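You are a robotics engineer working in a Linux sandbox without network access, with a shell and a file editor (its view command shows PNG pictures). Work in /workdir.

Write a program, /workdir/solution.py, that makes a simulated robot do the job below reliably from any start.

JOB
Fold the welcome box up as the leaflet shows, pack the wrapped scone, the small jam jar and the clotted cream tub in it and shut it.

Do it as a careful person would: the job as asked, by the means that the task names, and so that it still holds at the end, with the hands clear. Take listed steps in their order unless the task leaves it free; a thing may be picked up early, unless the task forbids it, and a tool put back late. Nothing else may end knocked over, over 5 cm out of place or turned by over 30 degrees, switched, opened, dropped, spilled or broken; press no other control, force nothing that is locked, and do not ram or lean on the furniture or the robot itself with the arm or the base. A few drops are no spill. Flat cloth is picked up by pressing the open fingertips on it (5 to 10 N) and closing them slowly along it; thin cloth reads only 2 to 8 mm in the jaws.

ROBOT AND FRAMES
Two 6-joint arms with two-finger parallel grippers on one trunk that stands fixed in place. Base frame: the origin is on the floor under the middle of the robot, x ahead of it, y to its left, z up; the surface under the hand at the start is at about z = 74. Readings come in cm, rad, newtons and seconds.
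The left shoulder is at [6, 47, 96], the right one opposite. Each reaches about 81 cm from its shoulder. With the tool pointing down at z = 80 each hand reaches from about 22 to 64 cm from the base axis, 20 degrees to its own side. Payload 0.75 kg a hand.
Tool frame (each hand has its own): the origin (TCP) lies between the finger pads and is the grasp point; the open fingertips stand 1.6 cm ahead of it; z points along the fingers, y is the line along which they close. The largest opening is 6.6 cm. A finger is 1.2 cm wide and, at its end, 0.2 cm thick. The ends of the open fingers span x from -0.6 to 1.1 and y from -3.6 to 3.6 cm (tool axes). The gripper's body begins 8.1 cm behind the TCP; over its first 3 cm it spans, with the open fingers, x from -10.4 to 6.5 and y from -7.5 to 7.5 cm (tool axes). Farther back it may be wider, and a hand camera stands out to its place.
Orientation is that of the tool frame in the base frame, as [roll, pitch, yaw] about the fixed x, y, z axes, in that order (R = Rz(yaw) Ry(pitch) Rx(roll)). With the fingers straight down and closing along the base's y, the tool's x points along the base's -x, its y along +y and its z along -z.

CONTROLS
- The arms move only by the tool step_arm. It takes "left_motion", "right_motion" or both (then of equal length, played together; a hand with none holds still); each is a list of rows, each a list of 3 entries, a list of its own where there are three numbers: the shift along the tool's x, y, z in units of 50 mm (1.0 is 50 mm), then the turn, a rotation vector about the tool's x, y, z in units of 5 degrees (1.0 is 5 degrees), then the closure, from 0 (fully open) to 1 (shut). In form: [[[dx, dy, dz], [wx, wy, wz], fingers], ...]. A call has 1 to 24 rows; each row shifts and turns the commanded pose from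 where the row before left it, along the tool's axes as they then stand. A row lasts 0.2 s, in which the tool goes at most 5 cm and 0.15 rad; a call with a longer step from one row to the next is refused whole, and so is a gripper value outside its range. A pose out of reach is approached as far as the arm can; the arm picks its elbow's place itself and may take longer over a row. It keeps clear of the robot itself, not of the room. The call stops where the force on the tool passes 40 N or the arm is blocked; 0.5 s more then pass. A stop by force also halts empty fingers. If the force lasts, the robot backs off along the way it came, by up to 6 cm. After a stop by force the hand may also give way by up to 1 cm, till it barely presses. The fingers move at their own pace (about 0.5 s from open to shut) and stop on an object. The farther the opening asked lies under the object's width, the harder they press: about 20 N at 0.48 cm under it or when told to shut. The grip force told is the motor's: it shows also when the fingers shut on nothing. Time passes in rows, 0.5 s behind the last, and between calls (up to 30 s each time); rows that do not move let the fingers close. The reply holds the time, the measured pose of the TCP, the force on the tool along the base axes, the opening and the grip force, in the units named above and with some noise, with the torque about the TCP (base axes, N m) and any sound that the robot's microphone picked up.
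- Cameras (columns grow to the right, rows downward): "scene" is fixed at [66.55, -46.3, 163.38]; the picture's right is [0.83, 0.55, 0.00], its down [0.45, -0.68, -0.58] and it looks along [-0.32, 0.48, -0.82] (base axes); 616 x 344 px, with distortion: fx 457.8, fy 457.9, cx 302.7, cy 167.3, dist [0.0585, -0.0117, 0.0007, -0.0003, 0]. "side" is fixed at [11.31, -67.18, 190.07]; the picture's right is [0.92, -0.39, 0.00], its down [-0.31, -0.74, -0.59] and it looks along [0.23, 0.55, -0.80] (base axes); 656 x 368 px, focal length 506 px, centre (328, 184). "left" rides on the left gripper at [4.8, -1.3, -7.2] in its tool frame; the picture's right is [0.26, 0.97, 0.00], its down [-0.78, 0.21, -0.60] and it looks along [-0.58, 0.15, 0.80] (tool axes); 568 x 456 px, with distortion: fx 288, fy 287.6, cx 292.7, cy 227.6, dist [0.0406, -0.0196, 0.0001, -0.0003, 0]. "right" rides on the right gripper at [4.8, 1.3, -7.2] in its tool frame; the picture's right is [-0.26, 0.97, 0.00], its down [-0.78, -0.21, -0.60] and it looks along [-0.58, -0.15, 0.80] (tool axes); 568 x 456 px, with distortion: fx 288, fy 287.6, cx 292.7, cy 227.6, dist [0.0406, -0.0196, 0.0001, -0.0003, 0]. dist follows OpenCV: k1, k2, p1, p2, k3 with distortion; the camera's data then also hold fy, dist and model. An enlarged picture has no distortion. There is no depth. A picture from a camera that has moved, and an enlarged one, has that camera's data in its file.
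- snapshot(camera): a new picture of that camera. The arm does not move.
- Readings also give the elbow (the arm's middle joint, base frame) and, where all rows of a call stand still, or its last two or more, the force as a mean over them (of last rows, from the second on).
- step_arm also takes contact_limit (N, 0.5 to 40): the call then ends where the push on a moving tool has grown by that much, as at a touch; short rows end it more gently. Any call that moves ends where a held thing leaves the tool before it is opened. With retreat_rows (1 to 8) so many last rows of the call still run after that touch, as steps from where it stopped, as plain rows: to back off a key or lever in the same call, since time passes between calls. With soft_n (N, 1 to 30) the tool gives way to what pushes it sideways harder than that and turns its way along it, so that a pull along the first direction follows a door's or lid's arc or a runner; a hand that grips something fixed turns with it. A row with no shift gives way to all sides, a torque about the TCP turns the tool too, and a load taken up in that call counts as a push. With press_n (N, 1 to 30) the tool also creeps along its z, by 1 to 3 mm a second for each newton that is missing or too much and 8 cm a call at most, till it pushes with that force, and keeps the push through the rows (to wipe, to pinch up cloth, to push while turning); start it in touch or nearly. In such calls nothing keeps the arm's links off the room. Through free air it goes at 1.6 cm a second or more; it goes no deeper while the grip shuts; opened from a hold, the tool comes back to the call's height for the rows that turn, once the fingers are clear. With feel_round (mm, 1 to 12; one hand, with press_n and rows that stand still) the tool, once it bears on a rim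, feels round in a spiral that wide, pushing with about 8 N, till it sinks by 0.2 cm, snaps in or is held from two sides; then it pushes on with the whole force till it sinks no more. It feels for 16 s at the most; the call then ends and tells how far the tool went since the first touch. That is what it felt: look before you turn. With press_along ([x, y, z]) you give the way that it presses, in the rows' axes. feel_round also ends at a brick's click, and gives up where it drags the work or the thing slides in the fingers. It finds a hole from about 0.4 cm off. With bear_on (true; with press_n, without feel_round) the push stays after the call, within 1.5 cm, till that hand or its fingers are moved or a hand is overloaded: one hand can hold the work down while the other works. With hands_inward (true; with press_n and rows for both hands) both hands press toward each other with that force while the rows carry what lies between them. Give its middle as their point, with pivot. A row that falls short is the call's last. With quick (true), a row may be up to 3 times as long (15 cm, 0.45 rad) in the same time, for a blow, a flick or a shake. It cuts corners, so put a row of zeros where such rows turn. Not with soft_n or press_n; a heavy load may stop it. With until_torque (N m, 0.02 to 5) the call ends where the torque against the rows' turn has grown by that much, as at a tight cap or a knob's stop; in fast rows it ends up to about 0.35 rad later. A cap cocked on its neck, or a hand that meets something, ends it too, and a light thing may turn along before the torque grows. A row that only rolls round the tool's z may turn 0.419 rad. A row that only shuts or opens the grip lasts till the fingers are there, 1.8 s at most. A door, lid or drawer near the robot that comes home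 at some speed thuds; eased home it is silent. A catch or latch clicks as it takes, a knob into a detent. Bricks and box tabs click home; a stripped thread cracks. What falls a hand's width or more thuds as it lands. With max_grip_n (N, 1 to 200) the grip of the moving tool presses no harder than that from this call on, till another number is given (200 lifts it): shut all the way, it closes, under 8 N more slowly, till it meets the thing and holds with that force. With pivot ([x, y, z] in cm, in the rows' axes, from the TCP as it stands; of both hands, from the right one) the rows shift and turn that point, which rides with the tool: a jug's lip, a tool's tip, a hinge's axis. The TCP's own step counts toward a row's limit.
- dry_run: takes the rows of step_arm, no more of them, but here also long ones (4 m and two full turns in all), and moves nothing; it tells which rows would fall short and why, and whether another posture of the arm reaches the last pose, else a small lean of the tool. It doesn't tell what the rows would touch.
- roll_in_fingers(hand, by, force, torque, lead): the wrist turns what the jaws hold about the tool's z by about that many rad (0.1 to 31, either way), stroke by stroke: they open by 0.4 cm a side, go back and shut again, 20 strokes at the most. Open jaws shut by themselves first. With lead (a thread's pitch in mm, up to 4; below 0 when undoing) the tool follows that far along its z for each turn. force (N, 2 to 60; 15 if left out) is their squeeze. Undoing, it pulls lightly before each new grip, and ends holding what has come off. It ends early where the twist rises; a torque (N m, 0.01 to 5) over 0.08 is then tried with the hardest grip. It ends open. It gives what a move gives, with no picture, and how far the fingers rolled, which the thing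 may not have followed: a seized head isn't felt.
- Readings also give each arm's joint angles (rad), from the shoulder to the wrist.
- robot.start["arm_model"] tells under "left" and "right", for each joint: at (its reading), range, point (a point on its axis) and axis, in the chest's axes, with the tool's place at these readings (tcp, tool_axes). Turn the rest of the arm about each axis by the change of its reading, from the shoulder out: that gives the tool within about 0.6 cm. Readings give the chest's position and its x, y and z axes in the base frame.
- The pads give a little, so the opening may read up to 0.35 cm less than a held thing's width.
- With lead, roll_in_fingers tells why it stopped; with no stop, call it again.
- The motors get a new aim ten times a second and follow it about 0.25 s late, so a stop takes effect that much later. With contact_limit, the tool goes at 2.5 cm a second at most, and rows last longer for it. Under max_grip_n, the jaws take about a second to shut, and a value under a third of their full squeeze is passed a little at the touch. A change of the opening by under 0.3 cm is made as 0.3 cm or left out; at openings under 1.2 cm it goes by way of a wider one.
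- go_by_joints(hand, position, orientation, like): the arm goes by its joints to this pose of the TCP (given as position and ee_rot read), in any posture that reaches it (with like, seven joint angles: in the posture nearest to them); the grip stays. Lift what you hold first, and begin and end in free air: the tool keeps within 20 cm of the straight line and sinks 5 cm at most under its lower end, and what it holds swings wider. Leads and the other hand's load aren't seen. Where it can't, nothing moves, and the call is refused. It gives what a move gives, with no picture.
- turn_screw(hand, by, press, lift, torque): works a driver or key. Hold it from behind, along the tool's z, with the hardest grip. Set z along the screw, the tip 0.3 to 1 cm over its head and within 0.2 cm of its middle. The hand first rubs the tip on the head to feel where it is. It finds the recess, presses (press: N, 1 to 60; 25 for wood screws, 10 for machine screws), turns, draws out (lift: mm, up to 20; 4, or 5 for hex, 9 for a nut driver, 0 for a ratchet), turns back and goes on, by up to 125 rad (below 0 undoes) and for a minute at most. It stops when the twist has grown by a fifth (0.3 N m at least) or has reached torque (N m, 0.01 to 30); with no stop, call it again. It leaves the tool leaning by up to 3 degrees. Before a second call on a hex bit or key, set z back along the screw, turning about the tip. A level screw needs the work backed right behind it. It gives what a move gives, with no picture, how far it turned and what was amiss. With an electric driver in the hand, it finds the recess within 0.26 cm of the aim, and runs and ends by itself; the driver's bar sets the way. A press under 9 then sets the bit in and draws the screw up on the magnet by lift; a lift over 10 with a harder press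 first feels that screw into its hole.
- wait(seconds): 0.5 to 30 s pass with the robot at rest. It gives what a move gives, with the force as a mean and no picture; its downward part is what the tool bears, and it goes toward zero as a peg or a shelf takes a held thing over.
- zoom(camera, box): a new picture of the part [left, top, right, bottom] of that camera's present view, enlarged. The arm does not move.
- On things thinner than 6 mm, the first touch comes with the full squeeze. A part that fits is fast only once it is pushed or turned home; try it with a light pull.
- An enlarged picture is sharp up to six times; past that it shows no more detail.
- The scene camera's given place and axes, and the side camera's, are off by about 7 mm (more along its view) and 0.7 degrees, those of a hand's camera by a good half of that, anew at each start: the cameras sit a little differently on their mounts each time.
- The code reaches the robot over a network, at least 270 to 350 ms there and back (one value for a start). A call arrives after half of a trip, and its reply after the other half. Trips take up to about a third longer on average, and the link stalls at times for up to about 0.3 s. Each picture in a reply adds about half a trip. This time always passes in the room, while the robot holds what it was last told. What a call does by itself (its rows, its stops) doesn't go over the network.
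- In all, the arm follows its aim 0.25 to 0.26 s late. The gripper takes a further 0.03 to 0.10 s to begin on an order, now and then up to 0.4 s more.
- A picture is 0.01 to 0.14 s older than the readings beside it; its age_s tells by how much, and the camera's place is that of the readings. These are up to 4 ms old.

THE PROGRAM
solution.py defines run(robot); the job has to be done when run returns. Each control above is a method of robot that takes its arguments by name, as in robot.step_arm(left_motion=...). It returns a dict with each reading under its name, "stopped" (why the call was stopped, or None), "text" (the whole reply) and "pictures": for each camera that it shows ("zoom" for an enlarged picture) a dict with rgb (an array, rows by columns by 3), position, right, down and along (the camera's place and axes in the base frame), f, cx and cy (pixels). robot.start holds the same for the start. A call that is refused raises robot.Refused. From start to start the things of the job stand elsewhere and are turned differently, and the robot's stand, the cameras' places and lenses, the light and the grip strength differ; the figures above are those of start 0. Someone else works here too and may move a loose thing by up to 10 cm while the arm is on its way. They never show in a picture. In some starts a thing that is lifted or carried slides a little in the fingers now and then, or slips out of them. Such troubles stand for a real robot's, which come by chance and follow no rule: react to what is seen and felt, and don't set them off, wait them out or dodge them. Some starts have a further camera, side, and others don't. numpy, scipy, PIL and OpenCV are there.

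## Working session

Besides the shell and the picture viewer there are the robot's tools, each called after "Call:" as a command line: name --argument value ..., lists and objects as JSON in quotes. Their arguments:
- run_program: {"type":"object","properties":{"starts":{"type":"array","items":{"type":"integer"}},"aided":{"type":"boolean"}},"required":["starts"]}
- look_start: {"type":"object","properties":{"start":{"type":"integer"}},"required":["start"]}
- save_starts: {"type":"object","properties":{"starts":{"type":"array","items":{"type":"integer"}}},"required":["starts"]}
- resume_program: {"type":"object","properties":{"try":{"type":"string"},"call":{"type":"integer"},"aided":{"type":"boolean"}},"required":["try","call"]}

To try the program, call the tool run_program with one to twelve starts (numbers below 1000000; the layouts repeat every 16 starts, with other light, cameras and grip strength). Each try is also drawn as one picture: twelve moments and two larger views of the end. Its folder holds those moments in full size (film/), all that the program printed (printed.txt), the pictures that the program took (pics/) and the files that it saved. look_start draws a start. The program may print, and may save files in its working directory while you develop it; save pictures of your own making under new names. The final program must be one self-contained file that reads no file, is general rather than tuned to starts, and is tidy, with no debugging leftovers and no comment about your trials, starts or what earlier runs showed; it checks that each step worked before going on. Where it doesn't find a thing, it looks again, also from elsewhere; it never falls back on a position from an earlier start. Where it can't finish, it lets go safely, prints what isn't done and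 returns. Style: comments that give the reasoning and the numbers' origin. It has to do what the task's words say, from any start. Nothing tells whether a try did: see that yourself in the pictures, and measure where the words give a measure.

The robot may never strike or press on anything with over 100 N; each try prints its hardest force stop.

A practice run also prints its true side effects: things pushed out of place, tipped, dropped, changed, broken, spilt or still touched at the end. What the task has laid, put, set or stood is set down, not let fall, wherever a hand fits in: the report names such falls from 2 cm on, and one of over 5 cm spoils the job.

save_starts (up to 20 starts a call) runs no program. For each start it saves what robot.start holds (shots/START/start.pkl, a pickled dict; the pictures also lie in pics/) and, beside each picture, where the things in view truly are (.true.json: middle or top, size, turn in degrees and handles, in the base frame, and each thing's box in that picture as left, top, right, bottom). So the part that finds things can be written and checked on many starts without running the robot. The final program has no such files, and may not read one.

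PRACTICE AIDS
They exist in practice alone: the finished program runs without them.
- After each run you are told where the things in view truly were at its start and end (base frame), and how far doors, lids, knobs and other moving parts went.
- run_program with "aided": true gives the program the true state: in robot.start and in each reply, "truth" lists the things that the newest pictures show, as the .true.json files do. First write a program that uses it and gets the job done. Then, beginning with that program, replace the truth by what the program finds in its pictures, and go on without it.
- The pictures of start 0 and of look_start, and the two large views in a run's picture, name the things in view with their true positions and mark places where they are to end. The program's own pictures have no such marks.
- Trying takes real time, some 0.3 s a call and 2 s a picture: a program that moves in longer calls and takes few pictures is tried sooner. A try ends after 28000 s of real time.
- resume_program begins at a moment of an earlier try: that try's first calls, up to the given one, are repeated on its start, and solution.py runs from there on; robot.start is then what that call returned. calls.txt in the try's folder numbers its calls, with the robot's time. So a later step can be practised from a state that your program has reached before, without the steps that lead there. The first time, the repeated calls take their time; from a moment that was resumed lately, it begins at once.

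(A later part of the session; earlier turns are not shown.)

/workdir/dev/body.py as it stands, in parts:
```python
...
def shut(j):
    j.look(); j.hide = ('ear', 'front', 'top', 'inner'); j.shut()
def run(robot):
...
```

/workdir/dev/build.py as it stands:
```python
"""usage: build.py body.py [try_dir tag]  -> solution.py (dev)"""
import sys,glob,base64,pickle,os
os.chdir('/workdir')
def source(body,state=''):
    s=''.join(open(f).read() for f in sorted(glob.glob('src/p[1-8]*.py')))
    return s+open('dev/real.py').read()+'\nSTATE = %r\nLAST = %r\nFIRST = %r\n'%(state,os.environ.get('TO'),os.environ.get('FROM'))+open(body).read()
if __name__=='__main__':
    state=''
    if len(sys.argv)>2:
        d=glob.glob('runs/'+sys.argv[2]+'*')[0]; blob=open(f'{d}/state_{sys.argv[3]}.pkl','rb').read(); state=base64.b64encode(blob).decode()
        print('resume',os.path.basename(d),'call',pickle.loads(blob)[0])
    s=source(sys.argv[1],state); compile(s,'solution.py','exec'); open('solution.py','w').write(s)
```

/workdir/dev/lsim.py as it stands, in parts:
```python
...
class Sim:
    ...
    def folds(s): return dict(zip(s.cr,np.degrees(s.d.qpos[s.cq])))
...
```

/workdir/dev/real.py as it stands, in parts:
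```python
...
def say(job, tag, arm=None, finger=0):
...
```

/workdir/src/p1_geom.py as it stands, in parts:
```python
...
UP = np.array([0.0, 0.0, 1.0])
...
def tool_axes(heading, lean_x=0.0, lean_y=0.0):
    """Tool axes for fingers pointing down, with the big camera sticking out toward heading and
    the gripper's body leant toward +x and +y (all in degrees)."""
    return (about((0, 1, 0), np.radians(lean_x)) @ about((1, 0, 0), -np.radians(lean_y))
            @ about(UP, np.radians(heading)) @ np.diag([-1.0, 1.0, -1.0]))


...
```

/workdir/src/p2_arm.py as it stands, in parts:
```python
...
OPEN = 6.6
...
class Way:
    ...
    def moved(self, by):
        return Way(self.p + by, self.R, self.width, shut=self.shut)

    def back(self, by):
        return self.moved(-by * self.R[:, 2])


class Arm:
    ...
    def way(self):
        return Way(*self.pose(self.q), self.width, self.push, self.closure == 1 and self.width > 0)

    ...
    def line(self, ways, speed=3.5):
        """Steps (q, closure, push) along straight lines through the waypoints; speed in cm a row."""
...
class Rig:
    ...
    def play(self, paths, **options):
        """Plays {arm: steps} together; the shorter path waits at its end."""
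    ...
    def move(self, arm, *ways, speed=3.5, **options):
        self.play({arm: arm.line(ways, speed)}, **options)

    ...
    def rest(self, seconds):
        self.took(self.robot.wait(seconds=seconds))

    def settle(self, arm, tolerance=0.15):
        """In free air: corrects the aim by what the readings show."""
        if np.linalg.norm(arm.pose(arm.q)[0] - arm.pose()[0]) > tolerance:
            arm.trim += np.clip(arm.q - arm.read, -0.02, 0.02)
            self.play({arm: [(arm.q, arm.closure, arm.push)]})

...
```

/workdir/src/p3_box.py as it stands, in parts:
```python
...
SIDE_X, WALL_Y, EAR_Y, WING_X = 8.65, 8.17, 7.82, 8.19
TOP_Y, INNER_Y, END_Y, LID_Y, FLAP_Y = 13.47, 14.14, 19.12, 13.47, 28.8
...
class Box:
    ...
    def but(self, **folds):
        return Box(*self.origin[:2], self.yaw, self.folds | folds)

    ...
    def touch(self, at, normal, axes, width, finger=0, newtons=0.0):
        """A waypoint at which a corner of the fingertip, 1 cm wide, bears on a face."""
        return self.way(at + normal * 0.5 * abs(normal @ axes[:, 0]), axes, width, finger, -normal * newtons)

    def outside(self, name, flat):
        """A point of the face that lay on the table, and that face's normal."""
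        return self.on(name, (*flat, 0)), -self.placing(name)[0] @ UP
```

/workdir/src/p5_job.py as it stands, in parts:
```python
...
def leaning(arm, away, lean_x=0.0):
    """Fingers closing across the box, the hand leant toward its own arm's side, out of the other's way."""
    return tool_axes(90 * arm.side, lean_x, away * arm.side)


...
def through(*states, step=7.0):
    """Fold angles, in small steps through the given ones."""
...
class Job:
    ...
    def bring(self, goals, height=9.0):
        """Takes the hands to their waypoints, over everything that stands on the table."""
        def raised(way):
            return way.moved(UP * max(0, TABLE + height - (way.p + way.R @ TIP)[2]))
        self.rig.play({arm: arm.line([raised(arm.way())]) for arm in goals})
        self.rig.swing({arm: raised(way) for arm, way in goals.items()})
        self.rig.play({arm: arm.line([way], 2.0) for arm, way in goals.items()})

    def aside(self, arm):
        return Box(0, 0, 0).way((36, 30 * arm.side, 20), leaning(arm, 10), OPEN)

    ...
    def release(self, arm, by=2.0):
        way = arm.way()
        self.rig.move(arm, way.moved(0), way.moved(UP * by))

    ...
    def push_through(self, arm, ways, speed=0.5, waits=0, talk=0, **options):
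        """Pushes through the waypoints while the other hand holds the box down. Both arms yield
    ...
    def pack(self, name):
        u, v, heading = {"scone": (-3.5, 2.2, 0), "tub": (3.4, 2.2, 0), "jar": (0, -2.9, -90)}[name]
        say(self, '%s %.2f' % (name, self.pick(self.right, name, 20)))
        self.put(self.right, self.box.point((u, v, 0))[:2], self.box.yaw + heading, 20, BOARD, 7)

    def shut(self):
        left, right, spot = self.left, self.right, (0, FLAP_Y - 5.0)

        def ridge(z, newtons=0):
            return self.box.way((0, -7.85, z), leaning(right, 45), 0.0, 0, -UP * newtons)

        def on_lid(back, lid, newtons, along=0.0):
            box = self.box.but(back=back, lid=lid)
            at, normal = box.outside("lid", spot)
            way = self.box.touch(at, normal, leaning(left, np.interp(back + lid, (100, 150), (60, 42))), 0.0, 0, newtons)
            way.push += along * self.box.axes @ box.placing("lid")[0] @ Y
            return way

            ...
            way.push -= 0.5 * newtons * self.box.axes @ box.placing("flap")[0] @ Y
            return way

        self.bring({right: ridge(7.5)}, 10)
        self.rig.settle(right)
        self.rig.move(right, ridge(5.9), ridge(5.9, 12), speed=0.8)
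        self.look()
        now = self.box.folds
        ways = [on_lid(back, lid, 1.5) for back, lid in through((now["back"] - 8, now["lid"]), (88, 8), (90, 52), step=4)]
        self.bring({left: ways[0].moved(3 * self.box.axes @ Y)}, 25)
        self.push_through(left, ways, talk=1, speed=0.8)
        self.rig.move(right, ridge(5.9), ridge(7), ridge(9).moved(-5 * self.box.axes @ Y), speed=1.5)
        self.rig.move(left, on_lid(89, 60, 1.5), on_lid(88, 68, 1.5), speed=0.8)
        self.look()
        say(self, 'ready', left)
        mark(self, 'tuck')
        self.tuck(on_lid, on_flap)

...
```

Call:
resume_program --try "062_start5" --call 327 --aided true

```text
start 5: the program crashed; ended at 822 s after 65 calls; force stops 0; side effects: welcome jam is still touched; picture: runs/067_start5/film.png
truly, at the start (base frame, cm): welcome box middle [44.8, 3.0, 74.1], turned -6.0 degrees; wrapped scone middle [61.6, -16.2, 75.5], turned 135.0 degrees; welcome box inside top [44.8, 3.2, 74.3], turned -6.0 degrees; small jam jar middle [44.7, -21.6, 75.6], turned 63.0 degrees; clotted cream tub middle [38.3, -30.2, 75.3], turned -17.0 degrees; welcome box left side middle [33.6, 4.3, 74.1], turned to -0.0 degrees (shut 90.0, open 0.0); welcome box left back ear middle [34.8, 15.0, 74.1], turned to 0.0 degrees (shut 90.0, open 0.0); welcome box back wall middle [46.0, 13.8, 74.1], turned to -0.0 degrees (shut 90.0, open 0.0); welcome box left front ear middle [32.4, -6.4, 74.1], turned to -0.0 degrees (shut 90.0, open 0.0); welcome box front wall middle [43.6, -7.7, 74.1], turned to -0.0 degrees (shut 90.0, open 0.0); welcome box inner wall middle [43.0, -13.6, 74.1], turned to -0.0 degrees (shut 90.0, open 0.0); welcome box left lid wing middle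 [37.0, 25.5, 74.1], turned to 0.0 degrees (shut 90.0, open 0.0); welcome box wall top middle [43.3, -10.7, 74.1], turned to -0.0 degrees (shut 90.0, open 0.0); welcome box lid middle [47.2, 24.0, 74.1], turned to 0.0 degrees (shut 90.0, open 0.0); welcome box right side middle [56.1, 1.8, 74.1], turned to -0.0 degrees (shut 90.0, open 0.0); welcome box right back ear middle [57.2, 12.5, 74.1], turned to 0.0 degrees (shut 90.0, open 0.0)
truly, at the end (base frame, cm): welcome box middle [35.7, 4.6, 74.1], turned 0.0 degrees; wrapped scone middle [31.9, 6.6, 75.8], turned 106.0 degrees; welcome box inside top [35.7, 4.7, 74.3], turned 0.0 degrees; small jam jar middle [54.7, -24.8, 82.6], turned 53.0 degrees; clotted cream tub middle [38.9, 6.9, 75.6], turned -45.0 degrees; welcome box lid flap middle [35.5, 31.3, 85.5], turned to 60.4 degrees (shut 90.0, open 0.0); welcome box lid middle [35.6, 24.4, 79.9], turned to -0.2 degrees (shut 90.0, open 0.0); welcome box left lid wing middle [27.6, 23.7, 81.9], turned to 97.4 degrees (shut 90.0, open 0.0); welcome box right lid wing middle [43.4, 23.8, 81.8], turned to 100.4 degrees (shut 90.0, open 0.0); welcome box wall top middle [35.7, -3.3, 79.4], turned to 92.8 degrees (shut 90.0, open 0.0); welcome box inner wall middle [35.7, -2.9, 76.8], turned to 86.4 degrees (shut 90.0, open 0.0); welcome box right side middle [44.3, 4.6, 76.8], turned to 90.5 degrees (shut 90.0, open 0.0); welcome box back wall middle [35.6, 15.1, 75.3], turned to 26.4 degrees (shut 90.0, open 0.0); welcome box right back ear middle [41.3, 12.5, 76.8], turned to 88.2 degrees (shut 90.0, open 0.0); welcome box left back ear middle [30.0, 12.4, 76.7], turned to 89.8 degrees (shut 90.0, open 0.0); welcome box left side middle [27.1, 4.5, 76.8], turned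 to 91.3 degrees (shut 90.0, open 0.0)
truly, parts that move: welcome box left side turns from 90 (shut) to 0 (open) degrees: -0 at the start, -0 to 91.3 on the way, 91.3 at the end; welcome box left back ear turns from 90 (shut) to 0 (open) degrees: 0 at the start, 0 to 89.9 on the way, 89.8 at the end; welcome box back wall turns from 90 (shut) to 0 (open) degrees: -0 at the start, -2.3 to 63 on the way, 26.4 at the end; welcome box left front ear turns from 90 (shut) to 0 (open) degrees: -0 at the start, -0 to -0 on the way, -0 at the end; welcome box front wall turns from 90 (shut) to 0 (open) degrees: -0 at the start, -0 to 89.5 on the way, 89.5 at the end; welcome box inner wall turns from 90 (shut) to 0 (open) degrees: -0 at the start, -0 to 86.4 on the way, 86.4 at the end; welcome box left lid wing turns from 90 (shut) to 0 (open) degrees: 0 at the start, 0 to 97.4 on the way, 97.4 at the end; welcome box wall top turns from 90 (shut) to 0 (open) degrees: -0 at the start, -0 to 92.9 on the way, 92.8 at the end
[flap call 327 t=670]
under tip[-0.48, 32.03, 0.27] F[8, 3, -9] w6.59 box(35.6 4.2 -0.2 t9) front=90 top=93 inner=86 back=-2 fw=100
pinched tip[0.01, 29.67, 7.76] F[-6, -4, 2] w0.22 box(35.7 4.6 0.0 t0) front~90 top=93 inner=86 back=12 lid=10 flap=12 fw=100
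hook tip[-0.01, 27.8, 3.87] F[-7, 3, 2] w0.20 box(35.7 4.6 0.0 t0) front~90 top=93 inner=86 back=2 lid=4 flap=105 fw=100
wall tip[0.05, 13.17, 21.16] F[-9, 11, -2] w0.19 box(35.6 4.5 0.0 t0) front~90 top=93 inner=86 back=63 lid=11 flap=59 fw=100
END flap  box(35.7 4.6 0.0 t0) front~90 top=93 inner=86 back=26 flap=60 fw=100
[pack call 361 t=756]
scone 5.44  box(35.7 4.6 0.0 t0) front~90 top=93 inner=86 back=26 flap=60 fw=100
tub 4.97  box(35.7 4.6 0.0 t0) front~90 top=93 inner=86 back=26 flap=60 fw=100
jar 3.97  box(35.7 4.6 0.0 t0) front~90 top=93 inner=86 back=26 flap=60 fw=100
Traceback (most recent call last):
  File "solution.py", line 1044, in run
    true_look(j); j.at = f.__name__; mark(j, j.at); f(j); say(j, 'END ' + j.at)
                                                    ~^^^
  File "solution.py", line 1037, in pack
    for name in ('scone', 'tub', 'jar'): j.look(); j.pack(name)
                                                   ~~~~~~^^^^^^
  File "solution.py", line 811, in pack
    self.put(self.right, self.box.point((u, v, 0))[:2], self.box.yaw + heading, 20, BOARD, 7)
    ~~~~~~~~^^^^^^^^^^^^^^^^^^^^^^^^^^^^^^^^^^^^^^^^^^^^^^^^^^^^^^^^^^^^^^^^^^^^^^^^^^^^^^^^^
  File "solution.py", line 802, in put
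    self.rig.move(arm, Way(way.p + UP * over_all, way.R, way.width, shut=True), speed=2.5)
    ~~~~~~~~~~~~~^^^^^^^^^^^^^^^^^^^^^^^^^^^^^^^^^^^^^^^^^^^^^^^^^^^^^^^^^^^^^^^^^^^^^^^^^
  File "solution.py", line 290, in move
    self.play({arm: arm.line(ways, speed)}, **options)
                    ~~~~~~~~^^^^^^^^^^^^^
  File "solution.py", line 209, in line
    raise Trouble(f"the {self.name} hand cannot reach {np.round(way.p).tolist()}")
<run_path>.Trouble: the right hand cannot reach [36.0, 2.0, 84.0]
```

```bash
cd /workdir; sed -i 's/"jar": (0, -2.9, -90)/"jar": (0, -2.9, 90)/' src/p5_job.py; python3 - <<'E'
s=open('/workdir/src/p5_job.py').read()
s=s.replace("""spot = self.left, self.right, (0, FLAP_Y - 5.0)""","""spot = self.left, self.right, (0, FLAP_Y - 4.5)""")
s=s.replace("""through((now["back"] - 8, now["lid"]), (88, 8), (90, 52), step=4)]
        self.bring({left: ways[0].moved(3 * self.box.axes @ Y)}, 25)""","""through((now["back"] - 3, now["lid"]), (88, 8), (90, 52), step=4)]
        self.bring({left: ways[0].moved(8 * self.box.axes @ Y)}, 16)
        self.rig.move(left, ways[0], speed=1.0)""")
open('/workdir/src/p5_job.py','w').write(s)
E
FROM=pack python3 dev/build.py dev/body.py 067 pack
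```

```text
resume 067_start5 call 361
```

Call:
resume_program --try "067_start5" --call 361 --aided true

```text
start 5: the program ran to its end; ended at 932 s after 79 calls; force stops 0; side effects: none; picture: runs/068_start5/film.png
truly, at the start (base frame, cm): welcome box middle [44.8, 3.0, 74.1], turned -6.0 degrees; wrapped scone middle [61.6, -16.2, 75.5], turned 135.0 degrees; welcome box inside top [44.8, 3.2, 74.3], turned -6.0 degrees; small jam jar middle [44.7, -21.6, 75.6], turned 63.0 degrees; clotted cream tub middle [38.3, -30.2, 75.3], turned -17.0 degrees; welcome box left side middle [33.6, 4.3, 74.1], turned to -0.0 degrees (shut 90.0, open 0.0); welcome box left back ear middle [34.8, 15.0, 74.1], turned to 0.0 degrees (shut 90.0, open 0.0); welcome box back wall middle [46.0, 13.8, 74.1], turned to -0.0 degrees (shut 90.0, open 0.0); welcome box left front ear middle [32.4, -6.4, 74.1], turned to -0.0 degrees (shut 90.0, open 0.0); welcome box front wall middle [43.6, -7.7, 74.1], turned to -0.0 degrees (shut 90.0, open 0.0); welcome box inner wall middle [43.0, -13.6, 74.1], turned to -0.0 degrees (shut 90.0, open 0.0); welcome box left lid wing middle [37.0, 25.5, 74.1], turned to 0.0 degrees (shut 90.0, open 0.0); welcome box wall top middle [43.3, -10.7, 74.1], turned to -0.0 degrees (shut 90.0, open 0.0); welcome box lid middle [47.2, 24.0, 74.1], turned to 0.0 degrees (shut 90.0, open 0.0); welcome box right side middle [56.1, 1.8, 74.1], turned to -0.0 degrees (shut 90.0, open 0.0); welcome box right back ear middle [57.2, 12.5, 74.1], turned to 0.0 degrees (shut 90.0, open 0.0)
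truly, at the end (base frame, cm): welcome box middle [35.7, 5.5, 74.1], turned 1.0 degrees; wrapped scone middle [32.0, 7.3, 75.8], turned 106.0 degrees; welcome box inside top [35.7, 5.6, 74.3], turned 1.0 degrees; small jam jar middle [35.8, 2.0, 75.9], turned 119.0 degrees; clotted cream tub middle [38.9, 7.2, 75.6], turned -43.0 degrees; welcome box lid middle [35.6, 14.8, 85.7], turned to 54.1 degrees (shut 90.0, open 0.0); welcome box lid flap middle [35.7, 11.3, 94.7], turned to 24.7 degrees (shut 90.0, open 0.0); welcome box right lid wing middle [43.5, 12.9, 85.5], turned to 100.2 degrees (shut 90.0, open 0.0); welcome box left lid wing middle [27.7, 12.7, 85.5], turned to 97.3 degrees (shut 90.0, open 0.0); welcome box back wall middle [35.6, 15.3, 76.2], turned to 51.7 degrees (shut 90.0, open 0.0); welcome box right back ear middle [41.3, 13.4, 76.8], turned to 88.2 degrees (shut 90.0, open 0.0); welcome box left back ear middle [30.0, 13.2, 76.7], turned to 89.7 degrees (shut 90.0, open 0.0); welcome box wall top middle [35.8, -2.4, 79.4], turned to 92.7 degrees (shut 90.0, open 0.0); welcome box left side middle [27.1, 5.4, 76.8], turned to 91.3 degrees (shut 90.0, open 0.0); welcome box right side middle [44.3, 5.5, 76.8], turned to 90.5 degrees (shut 90.0, open 0.0); welcome box front wall middle [35.8, -2.7, 76.8], turned to 89.5 degrees (shut 90.0, open 0.0)
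truly, parts that move: welcome box left side turns from 90 (shut) to 0 (open) degrees: -0 at the start, -0 to 91.3 on the way, 91.3 at the end; welcome box left back ear turns from 90 (shut) to 0 (open) degrees: 0 at the start, 0 to 90.1 on the way, 89.7 at the end; welcome box back wall turns from 90 (shut) to 0 (open) degrees: -0 at the start, -2.3 to 90.5 on the way, 51.7 at the end; welcome box left front ear turns from 90 (shut) to 0 (open) degrees: -0 at the start, -0 to -0 on the way, -0 at the end; welcome box front wall turns from 90 (shut) to 0 (open) degrees: -0 at the start, -0 to 90.5 on the way, 89.5 at the end; welcome box inner wall turns from 90 (shut) to 0 (open) degrees: -0 at the start, -0 to 86.5 on the way, 86.5 at the end; welcome box left lid wing turns from 90 (shut) to 0 (open) degrees: 0 at the start, 0 to 97.4 on the way, 97.3 at the end; welcome box wall top turns from 90 (shut) to 0 (open) degrees: -0 at the start, -0 to 92.9 on the way, 92.7 at the end
5.66] F[-8, 8, 2] w0.00 box(35.7 4.6 0.2 t0) back=90 lid=20 flap=60 fs=90 fw=100
g20 tip[-0.07, 2.07, 14.21] F[-7, 7, 2] w0.00 box(35.7 4.6 0.2 t0) back=90 lid=36 flap=60 fs=90 fw=100
g20 tip[-0.05, -0.13, 12.19] F[-8, 8, 3] w0.00 box(35.7 4.6 0.2 t0) back=90 lid=52 flap=60 fs=90 fw=100
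pushed [ 0.1 -0.1  0.1] tip[-0.05, -0.13, 12.19] F[-8, 8, 3] w0.00 box(35.7 4.6 0.2 t0) back=90 lid=52 flap=60 fs=90 fw=100
ready tip[0.07, -1.38, 10.09] F[-6, 8, 4] w0.00 box(35.7 4.6 0.1 t0) back=90 lid=65 flap=60 fs=90 fw=100
[tuck call 415 t=875]
l68 f50 tip[0.05, -7.69, 11.06] F[2, 0, 3] w0.00 box(35.7 4.6 0.1 t0) back=90 lid=65 flap=60 fs=90 fw=100
l68 f55 tip[0.08, -7.64, 10.85] F[-7, -9, 4] w0.00 box(35.7 4.6 0.1 t0) back=90 lid=66 flap=62 fs=90 fw=100
l68 f60 tip[0.1, -7.5, 10.69] F[-6, -9, 4] w0.00 box(35.7 4.6 0.1 t0) back=90 lid=66 flap=65 fs=90 fw=100
l68 f66 tip[0.04, -7.26, 10.43] F[-5, -9, 5] w0.00 box(35.7 4.6 0.2 t0) back=88 lid=68 flap=68 fs=90 fw=100
l68 f72 tip[-0.07, -6.94, 10.19] F[-6, -9, 5] w0.00 box(35.7 4.7 0.1 t0) back=86 lid=72 flap=72 fs=90 fw=100
l68 f79 tip[-0.0, -6.84, 10.13] F[-7, -10, 4] w0.00 box(35.6 4.7 0.2 t0) back=85 lid=72 flap=72 fs=90 fw=100
l68 f86 tip[0.01, -6.82, 10.08] F[-6, -12, 3] w0.00 box(35.6 4.9 0.1 t0) back=85 lid=73 flap=73 fs=90 fw=100
l69 f93 tip[0.0, -6.78, 10.06] F[-5, -11, 6] w0.00 box(35.6 5.1 0.2 t0) back=86 lid=73 flap=72 fs=90 fw=100
l69 f100 tip[0.04, -6.78, 10.07] F[-7, -12, 3] w0.00 box(35.6 5.3 0.1 t0) back=86 lid=74 flap=71 fs=90 fw=100
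l69 f107 tip[-0.07, -6.68, 10.09] F[-6, -11, 3] w0.00 box(35.7 5.5 0.7 t0) back=86 lid=74 flap=71 fs=90 fw=100
l74 f105 tip[-0.15, -6.98, 8.95] F[1, 3, 5] w0.00 box(35.6 5.6 0.7 t0) back=87 lid=79 flap=62 fs=90 fw=100
l80 f103 tip[-0.08, -7.26, 7.41] F[2, 2, 4] w0.00 box(35.6 5.6 0.7 t0) back=88 lid=84 flap=59 fs=90 fw=100
in tip[0.18, -3.11, 7.66] F[-4, 3, 5] w0.00 box(35.6 5.6 0.7 t0) back=88 lid=83 flap=59 fs=90 fw=100
l85 tip[0.14, -3.36, 6.8] F[-6, 7, 7] w0.00 box(35.6 5.6 0.7 t0) back=90 lid=86 flap=42 fs=90 fw=100
l89 tip[0.15, -3.52, 6.41] F[-7, 11, 12] w0.00 box(35.6 5.6 0.7 t0) back=90 lid=87 flap=26 fs=90 fw=100
l91 tip[0.08, -3.48, 6.3] F[-7, 9, 12] w0.00 box(35.7 5.5 0.7 t0) back=90 lid=88 flap=18 fs=90 fw=100
l92 tip[0.07, -3.51, 6.18] F[-8, 10, 13] w0.00 box(35.7 5.5 0.8 t0) back=90 lid=88 flap=9 fs=90 fw=100
free  box(35.7 5.5 0.7 t0) back=87 lid=80 flap=24 fs=90 fw=100
END shut  box(35.7 5.5 0.7 t0) back=52 lid=54 flap=25 fs=90 fw=100
[next call 440 t=932]
```

```bash
cd /workdir; python3 - <<'E'
s=open('src/p5_job.py').read()
a=s.index("    def shut(self):")
s=s[:a]+'''    def on_lid(self, arm, back, lid, newtons, short=4.5):
        at, normal = self.box.but(back=back, lid=lid).outside("lid", (0, FLAP_Y - short))
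        lean = np.interp(back + lid, (100, 150), (60, 42)) if arm is self.left else 25
        return self.box.touch(at, normal, leaning(arm, lean), 0.0, 0, newtons)

    def lower_lid(self):
        left, right = self.left, self.right

        def ridge(z, newtons=0):
            return self.box.way((0, -7.85, z), leaning(right, 45), 0.0, 0, -UP * newtons)

        self.bring({right: ridge(7.5)}, 10)
        self.rig.settle(right)
        self.rig.move(right, ridge(5.9), ridge(5.9, 12), speed=0.8)
        self.look()
        now = self.box.folds
        ways = [self.on_lid(left, back, lid, 1.5) for back, lid in through((now["back"] - 3, now["lid"]), (88, 8), (90, 52), step=4)]
        self.bring({left: ways[0].moved(8 * self.box.axes @ Y)}, 16)
        self.rig.move(left, ways[0], speed=1.0)
        self.push_through(left, ways, speed=0.8)
        self.rig.move(right, ridge(5.9), ridge(7), ridge(9).moved(-5 * self.box.axes @ Y), speed=1.5)
        self.rig.move(left, self.on_lid(left, 90, 58, 1.5), self.on_lid(left, 90, 64, 1.5), speed=0.8)

    def tuck(self):
        left, right, flap = self.left, self.right, self.box.folds["flap"]

        def on_flap(lid, flap, newtons):
            at, normal = self.box.but(back=89, lid=lid, flap=flap).outside("flap", (0, FLAP_Y + 2.5))
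            return self.box.touch(at, normal, leaning(right, 45), 0.0, 0, newtons)

        def behind(gap, newtons=0.0):
            at, normal = self.box.but(back=89).outside("back", (0, WALL_Y + 4.0))
            return self.box.touch(at + gap * normal, normal, leaning(left, 40), 5.0, 0, newtons)

        self.rig.move(right, on_flap(55, flap - 15, 0), speed=1.5)
        self.rig.settle(right)
        self.rig.move(right, on_flap(60, flap, 0), on_flap(68, flap + 5, 1.5), speed=0.5)
        say(self, 'took', right)
        self.rig.move(left, left.way().back(3), behind(3.5).moved(UP * 4), behind(1.5), speed=2.0)
        self.rig.settle(left)
        self.rig.move(left, behind(0, 1), speed=0.5)
        say(self, 'behind', left)
        for lid, flap in through((68, flap + 5), (68, 114), (78, 110), step=8)[1:]:
            self.rig.play({left: left.line([behind(0, 6)]), right: right.line([on_flap(lid, flap, 6)], 0.3)})
            say(self, 'l%.0f f%.0f' % (lid, flap), right)
        away = on_flap(78, 85, 0)
        self.rig.play({left: left.line([behind(0, 0)]), right: right.line([away, away.back(3)], 0.6)})
        say(self, 'in', right)
        self.rig.move(right, right.way().moved(UP * 4), self.on_lid(right, 89, 66, 0, 2), speed=1.5)
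        for lid in (80, 85, 89, 91, 92):
            self.rig.move(right, self.on_lid(right, 89, lid, 3, 2), speed=0.4)
            say(self, 'l%.0f' % lid, right)
        self.rig.rest(4)
        self.release(right, 5)
        say(self, 'free')
        self.bring({left: self.aside(left), right: self.aside(right)}, 12)
        say(self, 'clear')
        self.rig.rest(30)
'''
open('src/p5_job.py','w').write(s)
s=open('dev/body.py').read()
s=s.replace("j.shut()","j.lower_lid()\n@step\ndef tuck(j):\n    j.tuck()")
open('dev/body.py','w').write(s)
E
FROM=shut python3 dev/build.py dev/body.py 068 shut
```

```text
resume 068_start5 call 396
```

Call:
resume_program --try "068_start5" --call 396 --aided true

```text
start 5: the program ran to its end; ended at 952 s after 45 calls; force stops 0; side effects: none; picture: runs/069_start5/film.png
truly, at the start (base frame, cm): welcome box middle [44.8, 3.0, 74.1], turned -6.0 degrees; wrapped scone middle [61.6, -16.2, 75.5], turned 135.0 degrees; welcome box inside top [44.8, 3.2, 74.3], turned -6.0 degrees; small jam jar middle [44.7, -21.6, 75.6], turned 63.0 degrees; clotted cream tub middle [38.3, -30.2, 75.3], turned -17.0 degrees; welcome box left side middle [33.6, 4.3, 74.1], turned to -0.0 degrees (shut 90.0, open 0.0); welcome box left back ear middle [34.8, 15.0, 74.1], turned to 0.0 degrees (shut 90.0, open 0.0); welcome box back wall middle [46.0, 13.8, 74.1], turned to -0.0 degrees (shut 90.0, open 0.0); welcome box left front ear middle [32.4, -6.4, 74.1], turned to -0.0 degrees (shut 90.0, open 0.0); welcome box front wall middle [43.6, -7.7, 74.1], turned to -0.0 degrees (shut 90.0, open 0.0); welcome box inner wall middle [43.0, -13.6, 74.1], turned to -0.0 degrees (shut 90.0, open 0.0); welcome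 box left lid wing middle [37.0, 25.5, 74.1], turned to 0.0 degrees (shut 90.0, open 0.0); welcome box wall top middle [43.3, -10.7, 74.1], turned to -0.0 degrees (shut 90.0, open 0.0); welcome box lid middle [47.2, 24.0, 74.1], turned to 0.0 degrees (shut 90.0, open 0.0); welcome box right side middle [56.1, 1.8, 74.1], turned to -0.0 degrees (shut 90.0, open 0.0); welcome box right back ear middle [57.2, 12.5, 74.1], turned to 0.0 degrees (shut 90.0, open 0.0)
truly, at the end (base frame, cm): welcome box middle [36.2, 3.0, 74.1], turned 1.0 degrees; wrapped scone middle [32.5, 5.4, 75.8], turned 107.0 degrees; welcome box inside top [36.1, 3.2, 74.3], turned 1.0 degrees; small jam jar middle [36.4, 0.2, 75.9], turned 120.0 degrees; clotted cream tub middle [39.5, 5.4, 75.6], turned -42.0 degrees; welcome box lid middle [35.9, 12.8, 85.8], turned to 50.4 degrees (shut 90.0, open 0.0); welcome box lid flap middle [36.0, 9.1, 93.9], turned to 60.8 degrees (shut 90.0, open 0.0); welcome box right lid wing middle [43.8, 11.0, 85.7], turned to 99.3 degrees (shut 90.0, open 0.0); welcome box left lid wing middle [28.0, 10.6, 85.7], turned to 96.2 degrees (shut 90.0, open 0.0); welcome box back wall middle [35.9, 12.8, 76.2], turned to 51.8 degrees (shut 90.0, open 0.0); welcome box right back ear middle [41.6, 11.0, 76.8], turned to 88.2 degrees (shut 90.0, open 0.0); welcome box left back ear middle [30.3, 10.7, 76.7], turned to 89.5 degrees (shut 90.0, open 0.0); welcome box wall top middle [36.3, -4.9, 79.4], turned to 92.5 degrees (shut 90.0, open 0.0); welcome box inner wall middle [36.3, -4.5, 76.8], turned to 86.7 degrees (shut 90.0, open 0.0); welcome box right side middle [44.8, 3.2, 76.8], turned to 90.5 degrees (shut 90.0, open 0.0); welcome box left side middle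 [27.6, 2.8, 76.8], turned to 91.3 degrees (shut 90.0, open 0.0)
truly, parts that move: welcome box left side turns from 90 (shut) to 0 (open) degrees: -0 at the start, -0 to 91.3 on the way, 91.3 at the end; welcome box left back ear turns from 90 (shut) to 0 (open) degrees: 0 at the start, 0 to 90 on the way, 89.5 at the end; welcome box back wall turns from 90 (shut) to 0 (open) degrees: -0 at the start, -0 to 90.5 on the way, 51.8 at the end; welcome box left front ear turns from 90 (shut) to 0 (open) degrees: -0 at the start, -0 to -0 on the way, -0 at the end; welcome box front wall turns from 90 (shut) to 0 (open) degrees: -0 at the start, -0 to -0 on the way, -0 at the end; welcome box inner wall turns from 90 (shut) to 0 (open) degrees: -0 at the start, -0 to 86.7 on the way, 86.7 at the end; welcome box left lid wing turns from 90 (shut) to 0 (open) degrees: 0 at the start, 0 to 97.4 on the way, 96.2 at the end; welcome box wall top turns from 90 (shut) to 0 (open) degrees: -0 at the start, -0 to 92.8 on the way, 92.5 at the end
[shut call 396 t=832]
pushed [-0.1 -0.1 -0. ] tip[-0.03, -0.13, 12.21] F[-5, 7, 4] w0.00 box(35.7 4.7 0.2 t0) back=90 lid=51 flap=60 fs=90 fw=100
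END shut  box(35.7 4.6 0.2 t0) back=90 lid=64 flap=60 fs=90 fw=100
[tuck call 413 t=873]
took tip[0.06, -7.64, 9.99] F[2, 1, 3] w0.00 box(35.7 4.6 0.2 t0) back=90 lid=69 flap=63 fs=90 fw=100
behind tip[0.16, 8.87, 3.96] F[-7, 6, 4] w4.99 box(35.7 4.5 0.7 t0) back=90 lid=69 flap=64 fs=90 fw=100
l68 f72 tip[-0.04, -7.31, 9.47] F[-8, -12, 4] w0.00 box(35.7 4.4 0.8 t0) back=90 lid=70 flap=87 fs=90 fw=100
l68 f79 tip[0.02, -7.1, 9.44] F[-4, -14, 7] w0.00 box(35.7 4.3 1.0 t0) back=89 lid=74 flap=71 fs=90 fw=100
l68 f86 tip[0.09, -7.06, 9.34] F[-8, -19, 7] w0.00 box(35.7 4.3 1.0 t0) back=88 lid=76 flap=71 fs=90 fw=100
l68 f93 tip[-0.01, -6.88, 9.24] F[-7, -21, 7] w0.00 box(35.9 4.2 1.2 t0) back=86 lid=78 flap=71 fs=90 fw=100
l68 f100 tip[0.01, -6.89, 9.21] F[-9, -24, 9] w0.00 box(36.1 4.3 1.2 t0) back=86 lid=78 flap=71 fs=90 fw=100
l68 f107 tip[0.03, -6.83, 9.3] F[-9, -27, 9] w0.00 box(36.2 4.4 1.8 t0) back=86 lid=78 flap=71 fs=90 fw=100
l68 f114 tip[0.04, -6.9, 9.32] F[-11, -29, 9] w0.00 box(36.4 4.6 1.8 t0) back=86 lid=78 flap=71 fs=90 fw=100
l73 f112 tip[-0.01, -7.14, 8.15] F[3, -15, 8] w0.00 box(36.5 4.6 1.9 t0) back=87 lid=82 flap=68 fs=90 fw=100
l78 f110 tip[0.01, -7.47, 6.9] F[1, -17, 9] w0.00 box(36.5 4.7 1.9 t0) back=87 lid=86 flap=52 fs=90 fw=99
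in tip[-0.54, -9.7, 8.89] F[7, 7, -5] w0.00 box(36.2 4.5 1.1 t0) back=87 lid=72 flap=54 fs=90 fw=99
l80 tip[-0.43, -3.72, 7.85] F[3, 3, 5] w0.00 box(36.2 3.3 1.0 t0) back=70 lid=53 flap=63 fs=90 fw=99
l85 tip[-0.39, -3.92, 6.78] F[2, 3, 4] w0.00 box(36.2 3.3 1.0 t0) back=69 lid=55 flap=71 fs=90 fw=99
l89 tip[-0.37, -3.92, 5.96] F[1, 2, 6] w0.00 box(36.2 3.3 1.0 t0) back=69 lid=57 flap=79 fs=90 fw=99
l91 tip[-0.41, -3.99, 5.45] F[0, 0, 5] w0.00 box(36.2 3.3 1.0 t0) back=69 lid=57 flap=85 fs=90 fw=99
l92 tip[-0.39, -3.99, 5.21] F[2, 2, 5] w0.00 box(36.2 3.3 1.0 t0) back=70 lid=57 flap=88 fs=90 fw=99
free  box(36.2 3.3 0.8 t0) back=68 lid=53 flap=61 fs=90 fw=99
clear  box(36.2 3.0 1.2 t0) back=52 lid=50 flap=61 fs=90 fw=99
END tuck  box(36.2 3.0 1.2 t0) back=52 lid=50 flap=61 fs=90 fw=99
[next call 441 t=952]
```

```bash
cd /workdir
python3 - <<'E'
s=open('src/p5_job.py').read()
a=s.index("    def tuck(self):")
s=s[:a]+'''    def tuck(self):
        left, right, (lid, flap) = self.left, self.right, (self.box.folds[name] for name in ("lid", "flap"))

        def astride(lid, flap, newtons=0.0, less=0.0):
            box = self.box.but(back=89, lid=lid, flap=flap)
            upper, under = box.outside("lid", (3, FLAP_Y - 3.0))[0], box.outside("flap", (3, FLAP_Y + 2.7))[0]
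            across = upper - under
            return self.box.way(upper, tool_axes(0, 0, -np.degrees(np.arctan2(across[2], across[1]))),
                                np.linalg.norm(across) - less, 1, Y * newtons - UP)

        def on_top(lid, lean, newtons=1.0):
            return self.box.way(self.box.but(back=89, lid=lid).outside("lid", (3, FLAP_Y - 3.0))[0], tool_axes(0, 0, -lean), OPEN, 1, -UP * newtons)

        def behind(gap, newtons=0.0):
            at, normal = self.box.but(back=89).outside("back", (1, WALL_Y + 4.0))
            return self.box.touch(at + gap * normal, normal, leaning(left, 40), 5.0, 0, newtons)

        self.bring({right: on_top(lid - 10, 8, 0)}, 15)
        self.rig.settle(right)
        self.rig.move(right, on_top(68, 8), speed=0.6, max_grip_n=20)
        say(self, 'took', right, 1)
        self.rig.move(left, left.way().back(3), behind(3.5).moved(UP * 4), behind(1.5), speed=2.0)
        self.rig.settle(left)
        self.rig.move(left, behind(0, 1), speed=0.5)
        say(self, 'behind', left)
        self.rig.move(right, astride(68, flap - 5), speed=0.6)
        say(self, 'near', right, -1)
        for path in (((68, flap), (68, 110)), ((68, 110), (78, 107))):
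            states = through(*path, step=8)
            force = [5 * (b - flap) / (110 - flap) for a, b in states]
            self.rig.play({left: sum((left.line([behind(0, 1 + f)]) for f in force[-1:]), []),
                           right: right.line([astride(*state, f, 0.03 * f) for state, f in zip(states, force)], 0.6)})
            say(self, 'bent', right, -1)
        self.rig.play({left: left.line([behind(0, 1)]), right: right.line([astride(78, 85), on_top(78, 18)], 0.6)})
        say(self, 'in', right, 1)
        for lid in (84, 89, 91, 92):
            self.rig.move(right, on_top(lid, 18, 3), speed=0.4)
            say(self, 'l%.0f' % lid, right, 1)
        self.rig.rest(4)
        self.release(right, 5)
        say(self, 'free')
        self.rig.move(left, behind(3), behind(3).moved(UP * 6))
        self.bring({left: self.aside(left), right: self.aside(right)}, 12)
        for k in range(4):
            say(self, 'clear')
            self.rig.rest(15)
'''
open('src/p5_job.py','w').write(s)
E
FROM=tuck python3 dev/build.py dev/body.py 069 tuck
```

```text
resume 069_start5 call 413
```

Call:
resume_program --try "069_start5" --call 413 --aided true

```text
start 5: the program ran to its end; ended at 978 s after 25 calls; force stops 0; side effects: none; picture: runs/070_start5/film.png
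truly, at the start (base frame, cm): welcome box middle [44.8, 3.0, 74.1], turned -6.0 degrees; wrapped scone middle [61.6, -16.2, 75.5], turned 135.0 degrees; welcome box inside top [44.8, 3.2, 74.3], turned -6.0 degrees; small jam jar middle [44.7, -21.6, 75.6], turned 63.0 degrees; clotted cream tub middle [38.3, -30.2, 75.3], turned -17.0 degrees; welcome box left side middle [33.6, 4.3, 74.1], turned to -0.0 degrees (shut 90.0, open 0.0); welcome box left back ear middle [34.8, 15.0, 74.1], turned to 0.0 degrees (shut 90.0, open 0.0); welcome box back wall middle [46.0, 13.8, 74.1], turned to -0.0 degrees (shut 90.0, open 0.0); welcome box left front ear middle [32.4, -6.4, 74.1], turned to -0.0 degrees (shut 90.0, open 0.0); welcome box front wall middle [43.6, -7.7, 74.1], turned to -0.0 degrees (shut 90.0, open 0.0); welcome box inner wall middle [43.0, -13.6, 74.1], turned to -0.0 degrees (shut 90.0, open 0.0); welcome box left lid wing middle [37.0, 25.5, 74.1], turned to 0.0 degrees (shut 90.0, open 0.0); welcome box wall top middle [43.3, -10.7, 74.1], turned to -0.0 degrees (shut 90.0, open 0.0); welcome box lid middle [47.2, 24.0, 74.1], turned to 0.0 degrees (shut 90.0, open 0.0); welcome box right side middle [56.1, 1.8, 74.1], turned to -0.0 degrees (shut 90.0, open 0.0); welcome box right back ear middle [57.2, 12.5, 74.1], turned to 0.0 degrees (shut 90.0, open 0.0)
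truly, at the end (base frame, cm): welcome box middle [35.6, 3.9, 74.1], turned 0.0 degrees; wrapped scone middle [32.0, 6.1, 75.8], turned 106.0 degrees; welcome box inside top [35.6, 4.0, 74.3], turned 0.0 degrees; small jam jar middle [35.7, 0.9, 75.9], turned 119.0 degrees; clotted cream tub middle [38.9, 6.0, 75.6], turned -43.0 degrees; welcome box back wall middle [35.6, 12.1, 76.8], turned to 87.7 degrees (shut 90.0, open 0.0); welcome box right back ear middle [41.3, 11.8, 76.8], turned to 89.5 degrees (shut 90.0, open 0.0); welcome box lid middle [35.6, 4.6, 79.3], turned to 93.6 degrees (shut 90.0, open 0.0); welcome box wall top middle [35.7, -4.0, 79.4], turned to 92.7 degrees (shut 90.0, open 0.0); welcome box right lid wing middle [43.5, 4.3, 77.2], turned to 100.3 degrees (shut 90.0, open 0.0); welcome box inner wall middle [35.7, -3.6, 76.8], turned to 86.6 degrees (shut 90.0, open 0.0); welcome box left lid wing middle [27.7, 4.2, 77.2], turned to 97.3 degrees (shut 90.0, open 0.0); welcome box lid flap middle [35.7, -3.2, 76.9], turned to 86.2 degrees (shut 90.0, open 0.0); welcome box right side middle [44.3, 3.9, 76.8], turned to 90.5 degrees (shut 90.0, open 0.0); welcome box left side middle [27.1, 3.8, 76.8], turned to 91.3 degrees (shut 90.0, open 0.0); leaflet middle [71.2, 20.2, 87.3], turned -92.0 degrees
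truly, parts that move: welcome box left side turns from 90 (shut) to 0 (open) degrees: -0 at the start, -0 to 91.3 on the way, 91.3 at the end; welcome box left back ear turns from 90 (shut) to 0 (open) degrees: 0 at the start, 0 to 90 on the way, 89.5 at the end; welcome box back wall turns from 90 (shut) to 0 (open) degrees: -0 at the start, -0 to 90.5 on the way, 87.7 at the end; welcome box left front ear turns from 90 (shut) to 0 (open) degrees: -0 at the start, -0 to -0 on the way, -0 at the end; welcome box front wall turns from 90 (shut) to 0 (open) degrees: -0 at the start, -0 to 90.5 on the way, 89.5 at the end; welcome box inner wall turns from 90 (shut) to 0 (open) degrees: -0 at the start, -0 to 86.6 on the way, 86.6 at the end; welcome box left lid wing turns from 90 (shut) to 0 (open) degrees: 0 at the start, 0 to 97.4 on the way, 97.3 at the end; welcome box wall top turns from 90 (shut) to 0 (open) degrees: -0 at the start, -0 to 92.8 on the way, 92.7 at the end
[tuck call 413 t=873]
took tip[2.91, -2.99, 10.58] F[8, 12, -1] w6.60 box(35.7 4.6 0.3 t0) back=90 lid=66 flap=60 fs=90 fw=100
behind tip[1.12, 8.82, 4.17] F[-7, 7, 4] w4.99 box(35.7 4.5 0.8 t0) back=90 lid=66 flap=60 fs=90 fw=100
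near tip[2.94, -8.18, 9.97] F[-10, -15, 0] w5.22 box(35.7 4.4 0.2 t0) back=90 lid=67 flap=60 fs=90 fw=100
bent tip[2.85, -5.17, 9.08] F[10, 9, -1] w3.22 box(35.7 4.0 0.8 t0) back=90 lid=65 flap=130 fs=90 fw=100
bent tip[2.89, -5.58, 6.56] F[2, -1, 6] w3.34 box(35.6 3.9 1.0 t0) back=90 lid=75 flap=130 fs=90 fw=100
in tip[2.96, -2.98, 8.22] F[-9, -11, 1] w6.59 box(35.6 3.9 0.1 t0) back=90 lid=77 flap=98 fs=90 fw=100
l84 tip[2.94, -3.45, 6.53] F[2, 4, 5] w6.58 box(35.6 3.9 0.1 t0) back=90 lid=86 flap=94 fs=90 fw=100
l89 tip[2.96, -3.53, 5.52] F[2, 3, 5] w6.58 box(35.6 3.9 0.1 t0) back=90 lid=90 flap=90 fs=90 fw=100
l91 tip[2.96, -3.59, 5.17] F[0, 1, 5] w6.58 box(35.6 3.9 0.1 t0) back=90 lid=92 flap=88 fs=90 fw=100
l92 tip[2.97, -3.52, 5.15] F[-1, -1, 8] w6.58 box(35.6 3.9 0.1 t0) back=90 lid=93 flap=87 fs=90 fw=100
free  box(35.6 3.9 0.1 t0) back=88 lid=94 flap=86 fs=90 fw=100
clear  box(35.6 3.9 0.1 t0) back=88 lid=94 flap=86 fs=90 fw=100
clear  box(35.6 3.9 0.1 t0) back=88 lid=94 flap=86 fs=90 fw=100
clear  box(35.6 3.9 0.1 t0) back=88 lid=94 flap=86 fs=90 fw=100
clear  box(35.6 3.9 0.1 t0) back=88 lid=94 flap=86 fs=90 fw=100
END tuck  box(35.6 3.9 0.1 t0) back=88 lid=94 flap=86 fs=90 fw=100
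[next call 438 t=978]
```

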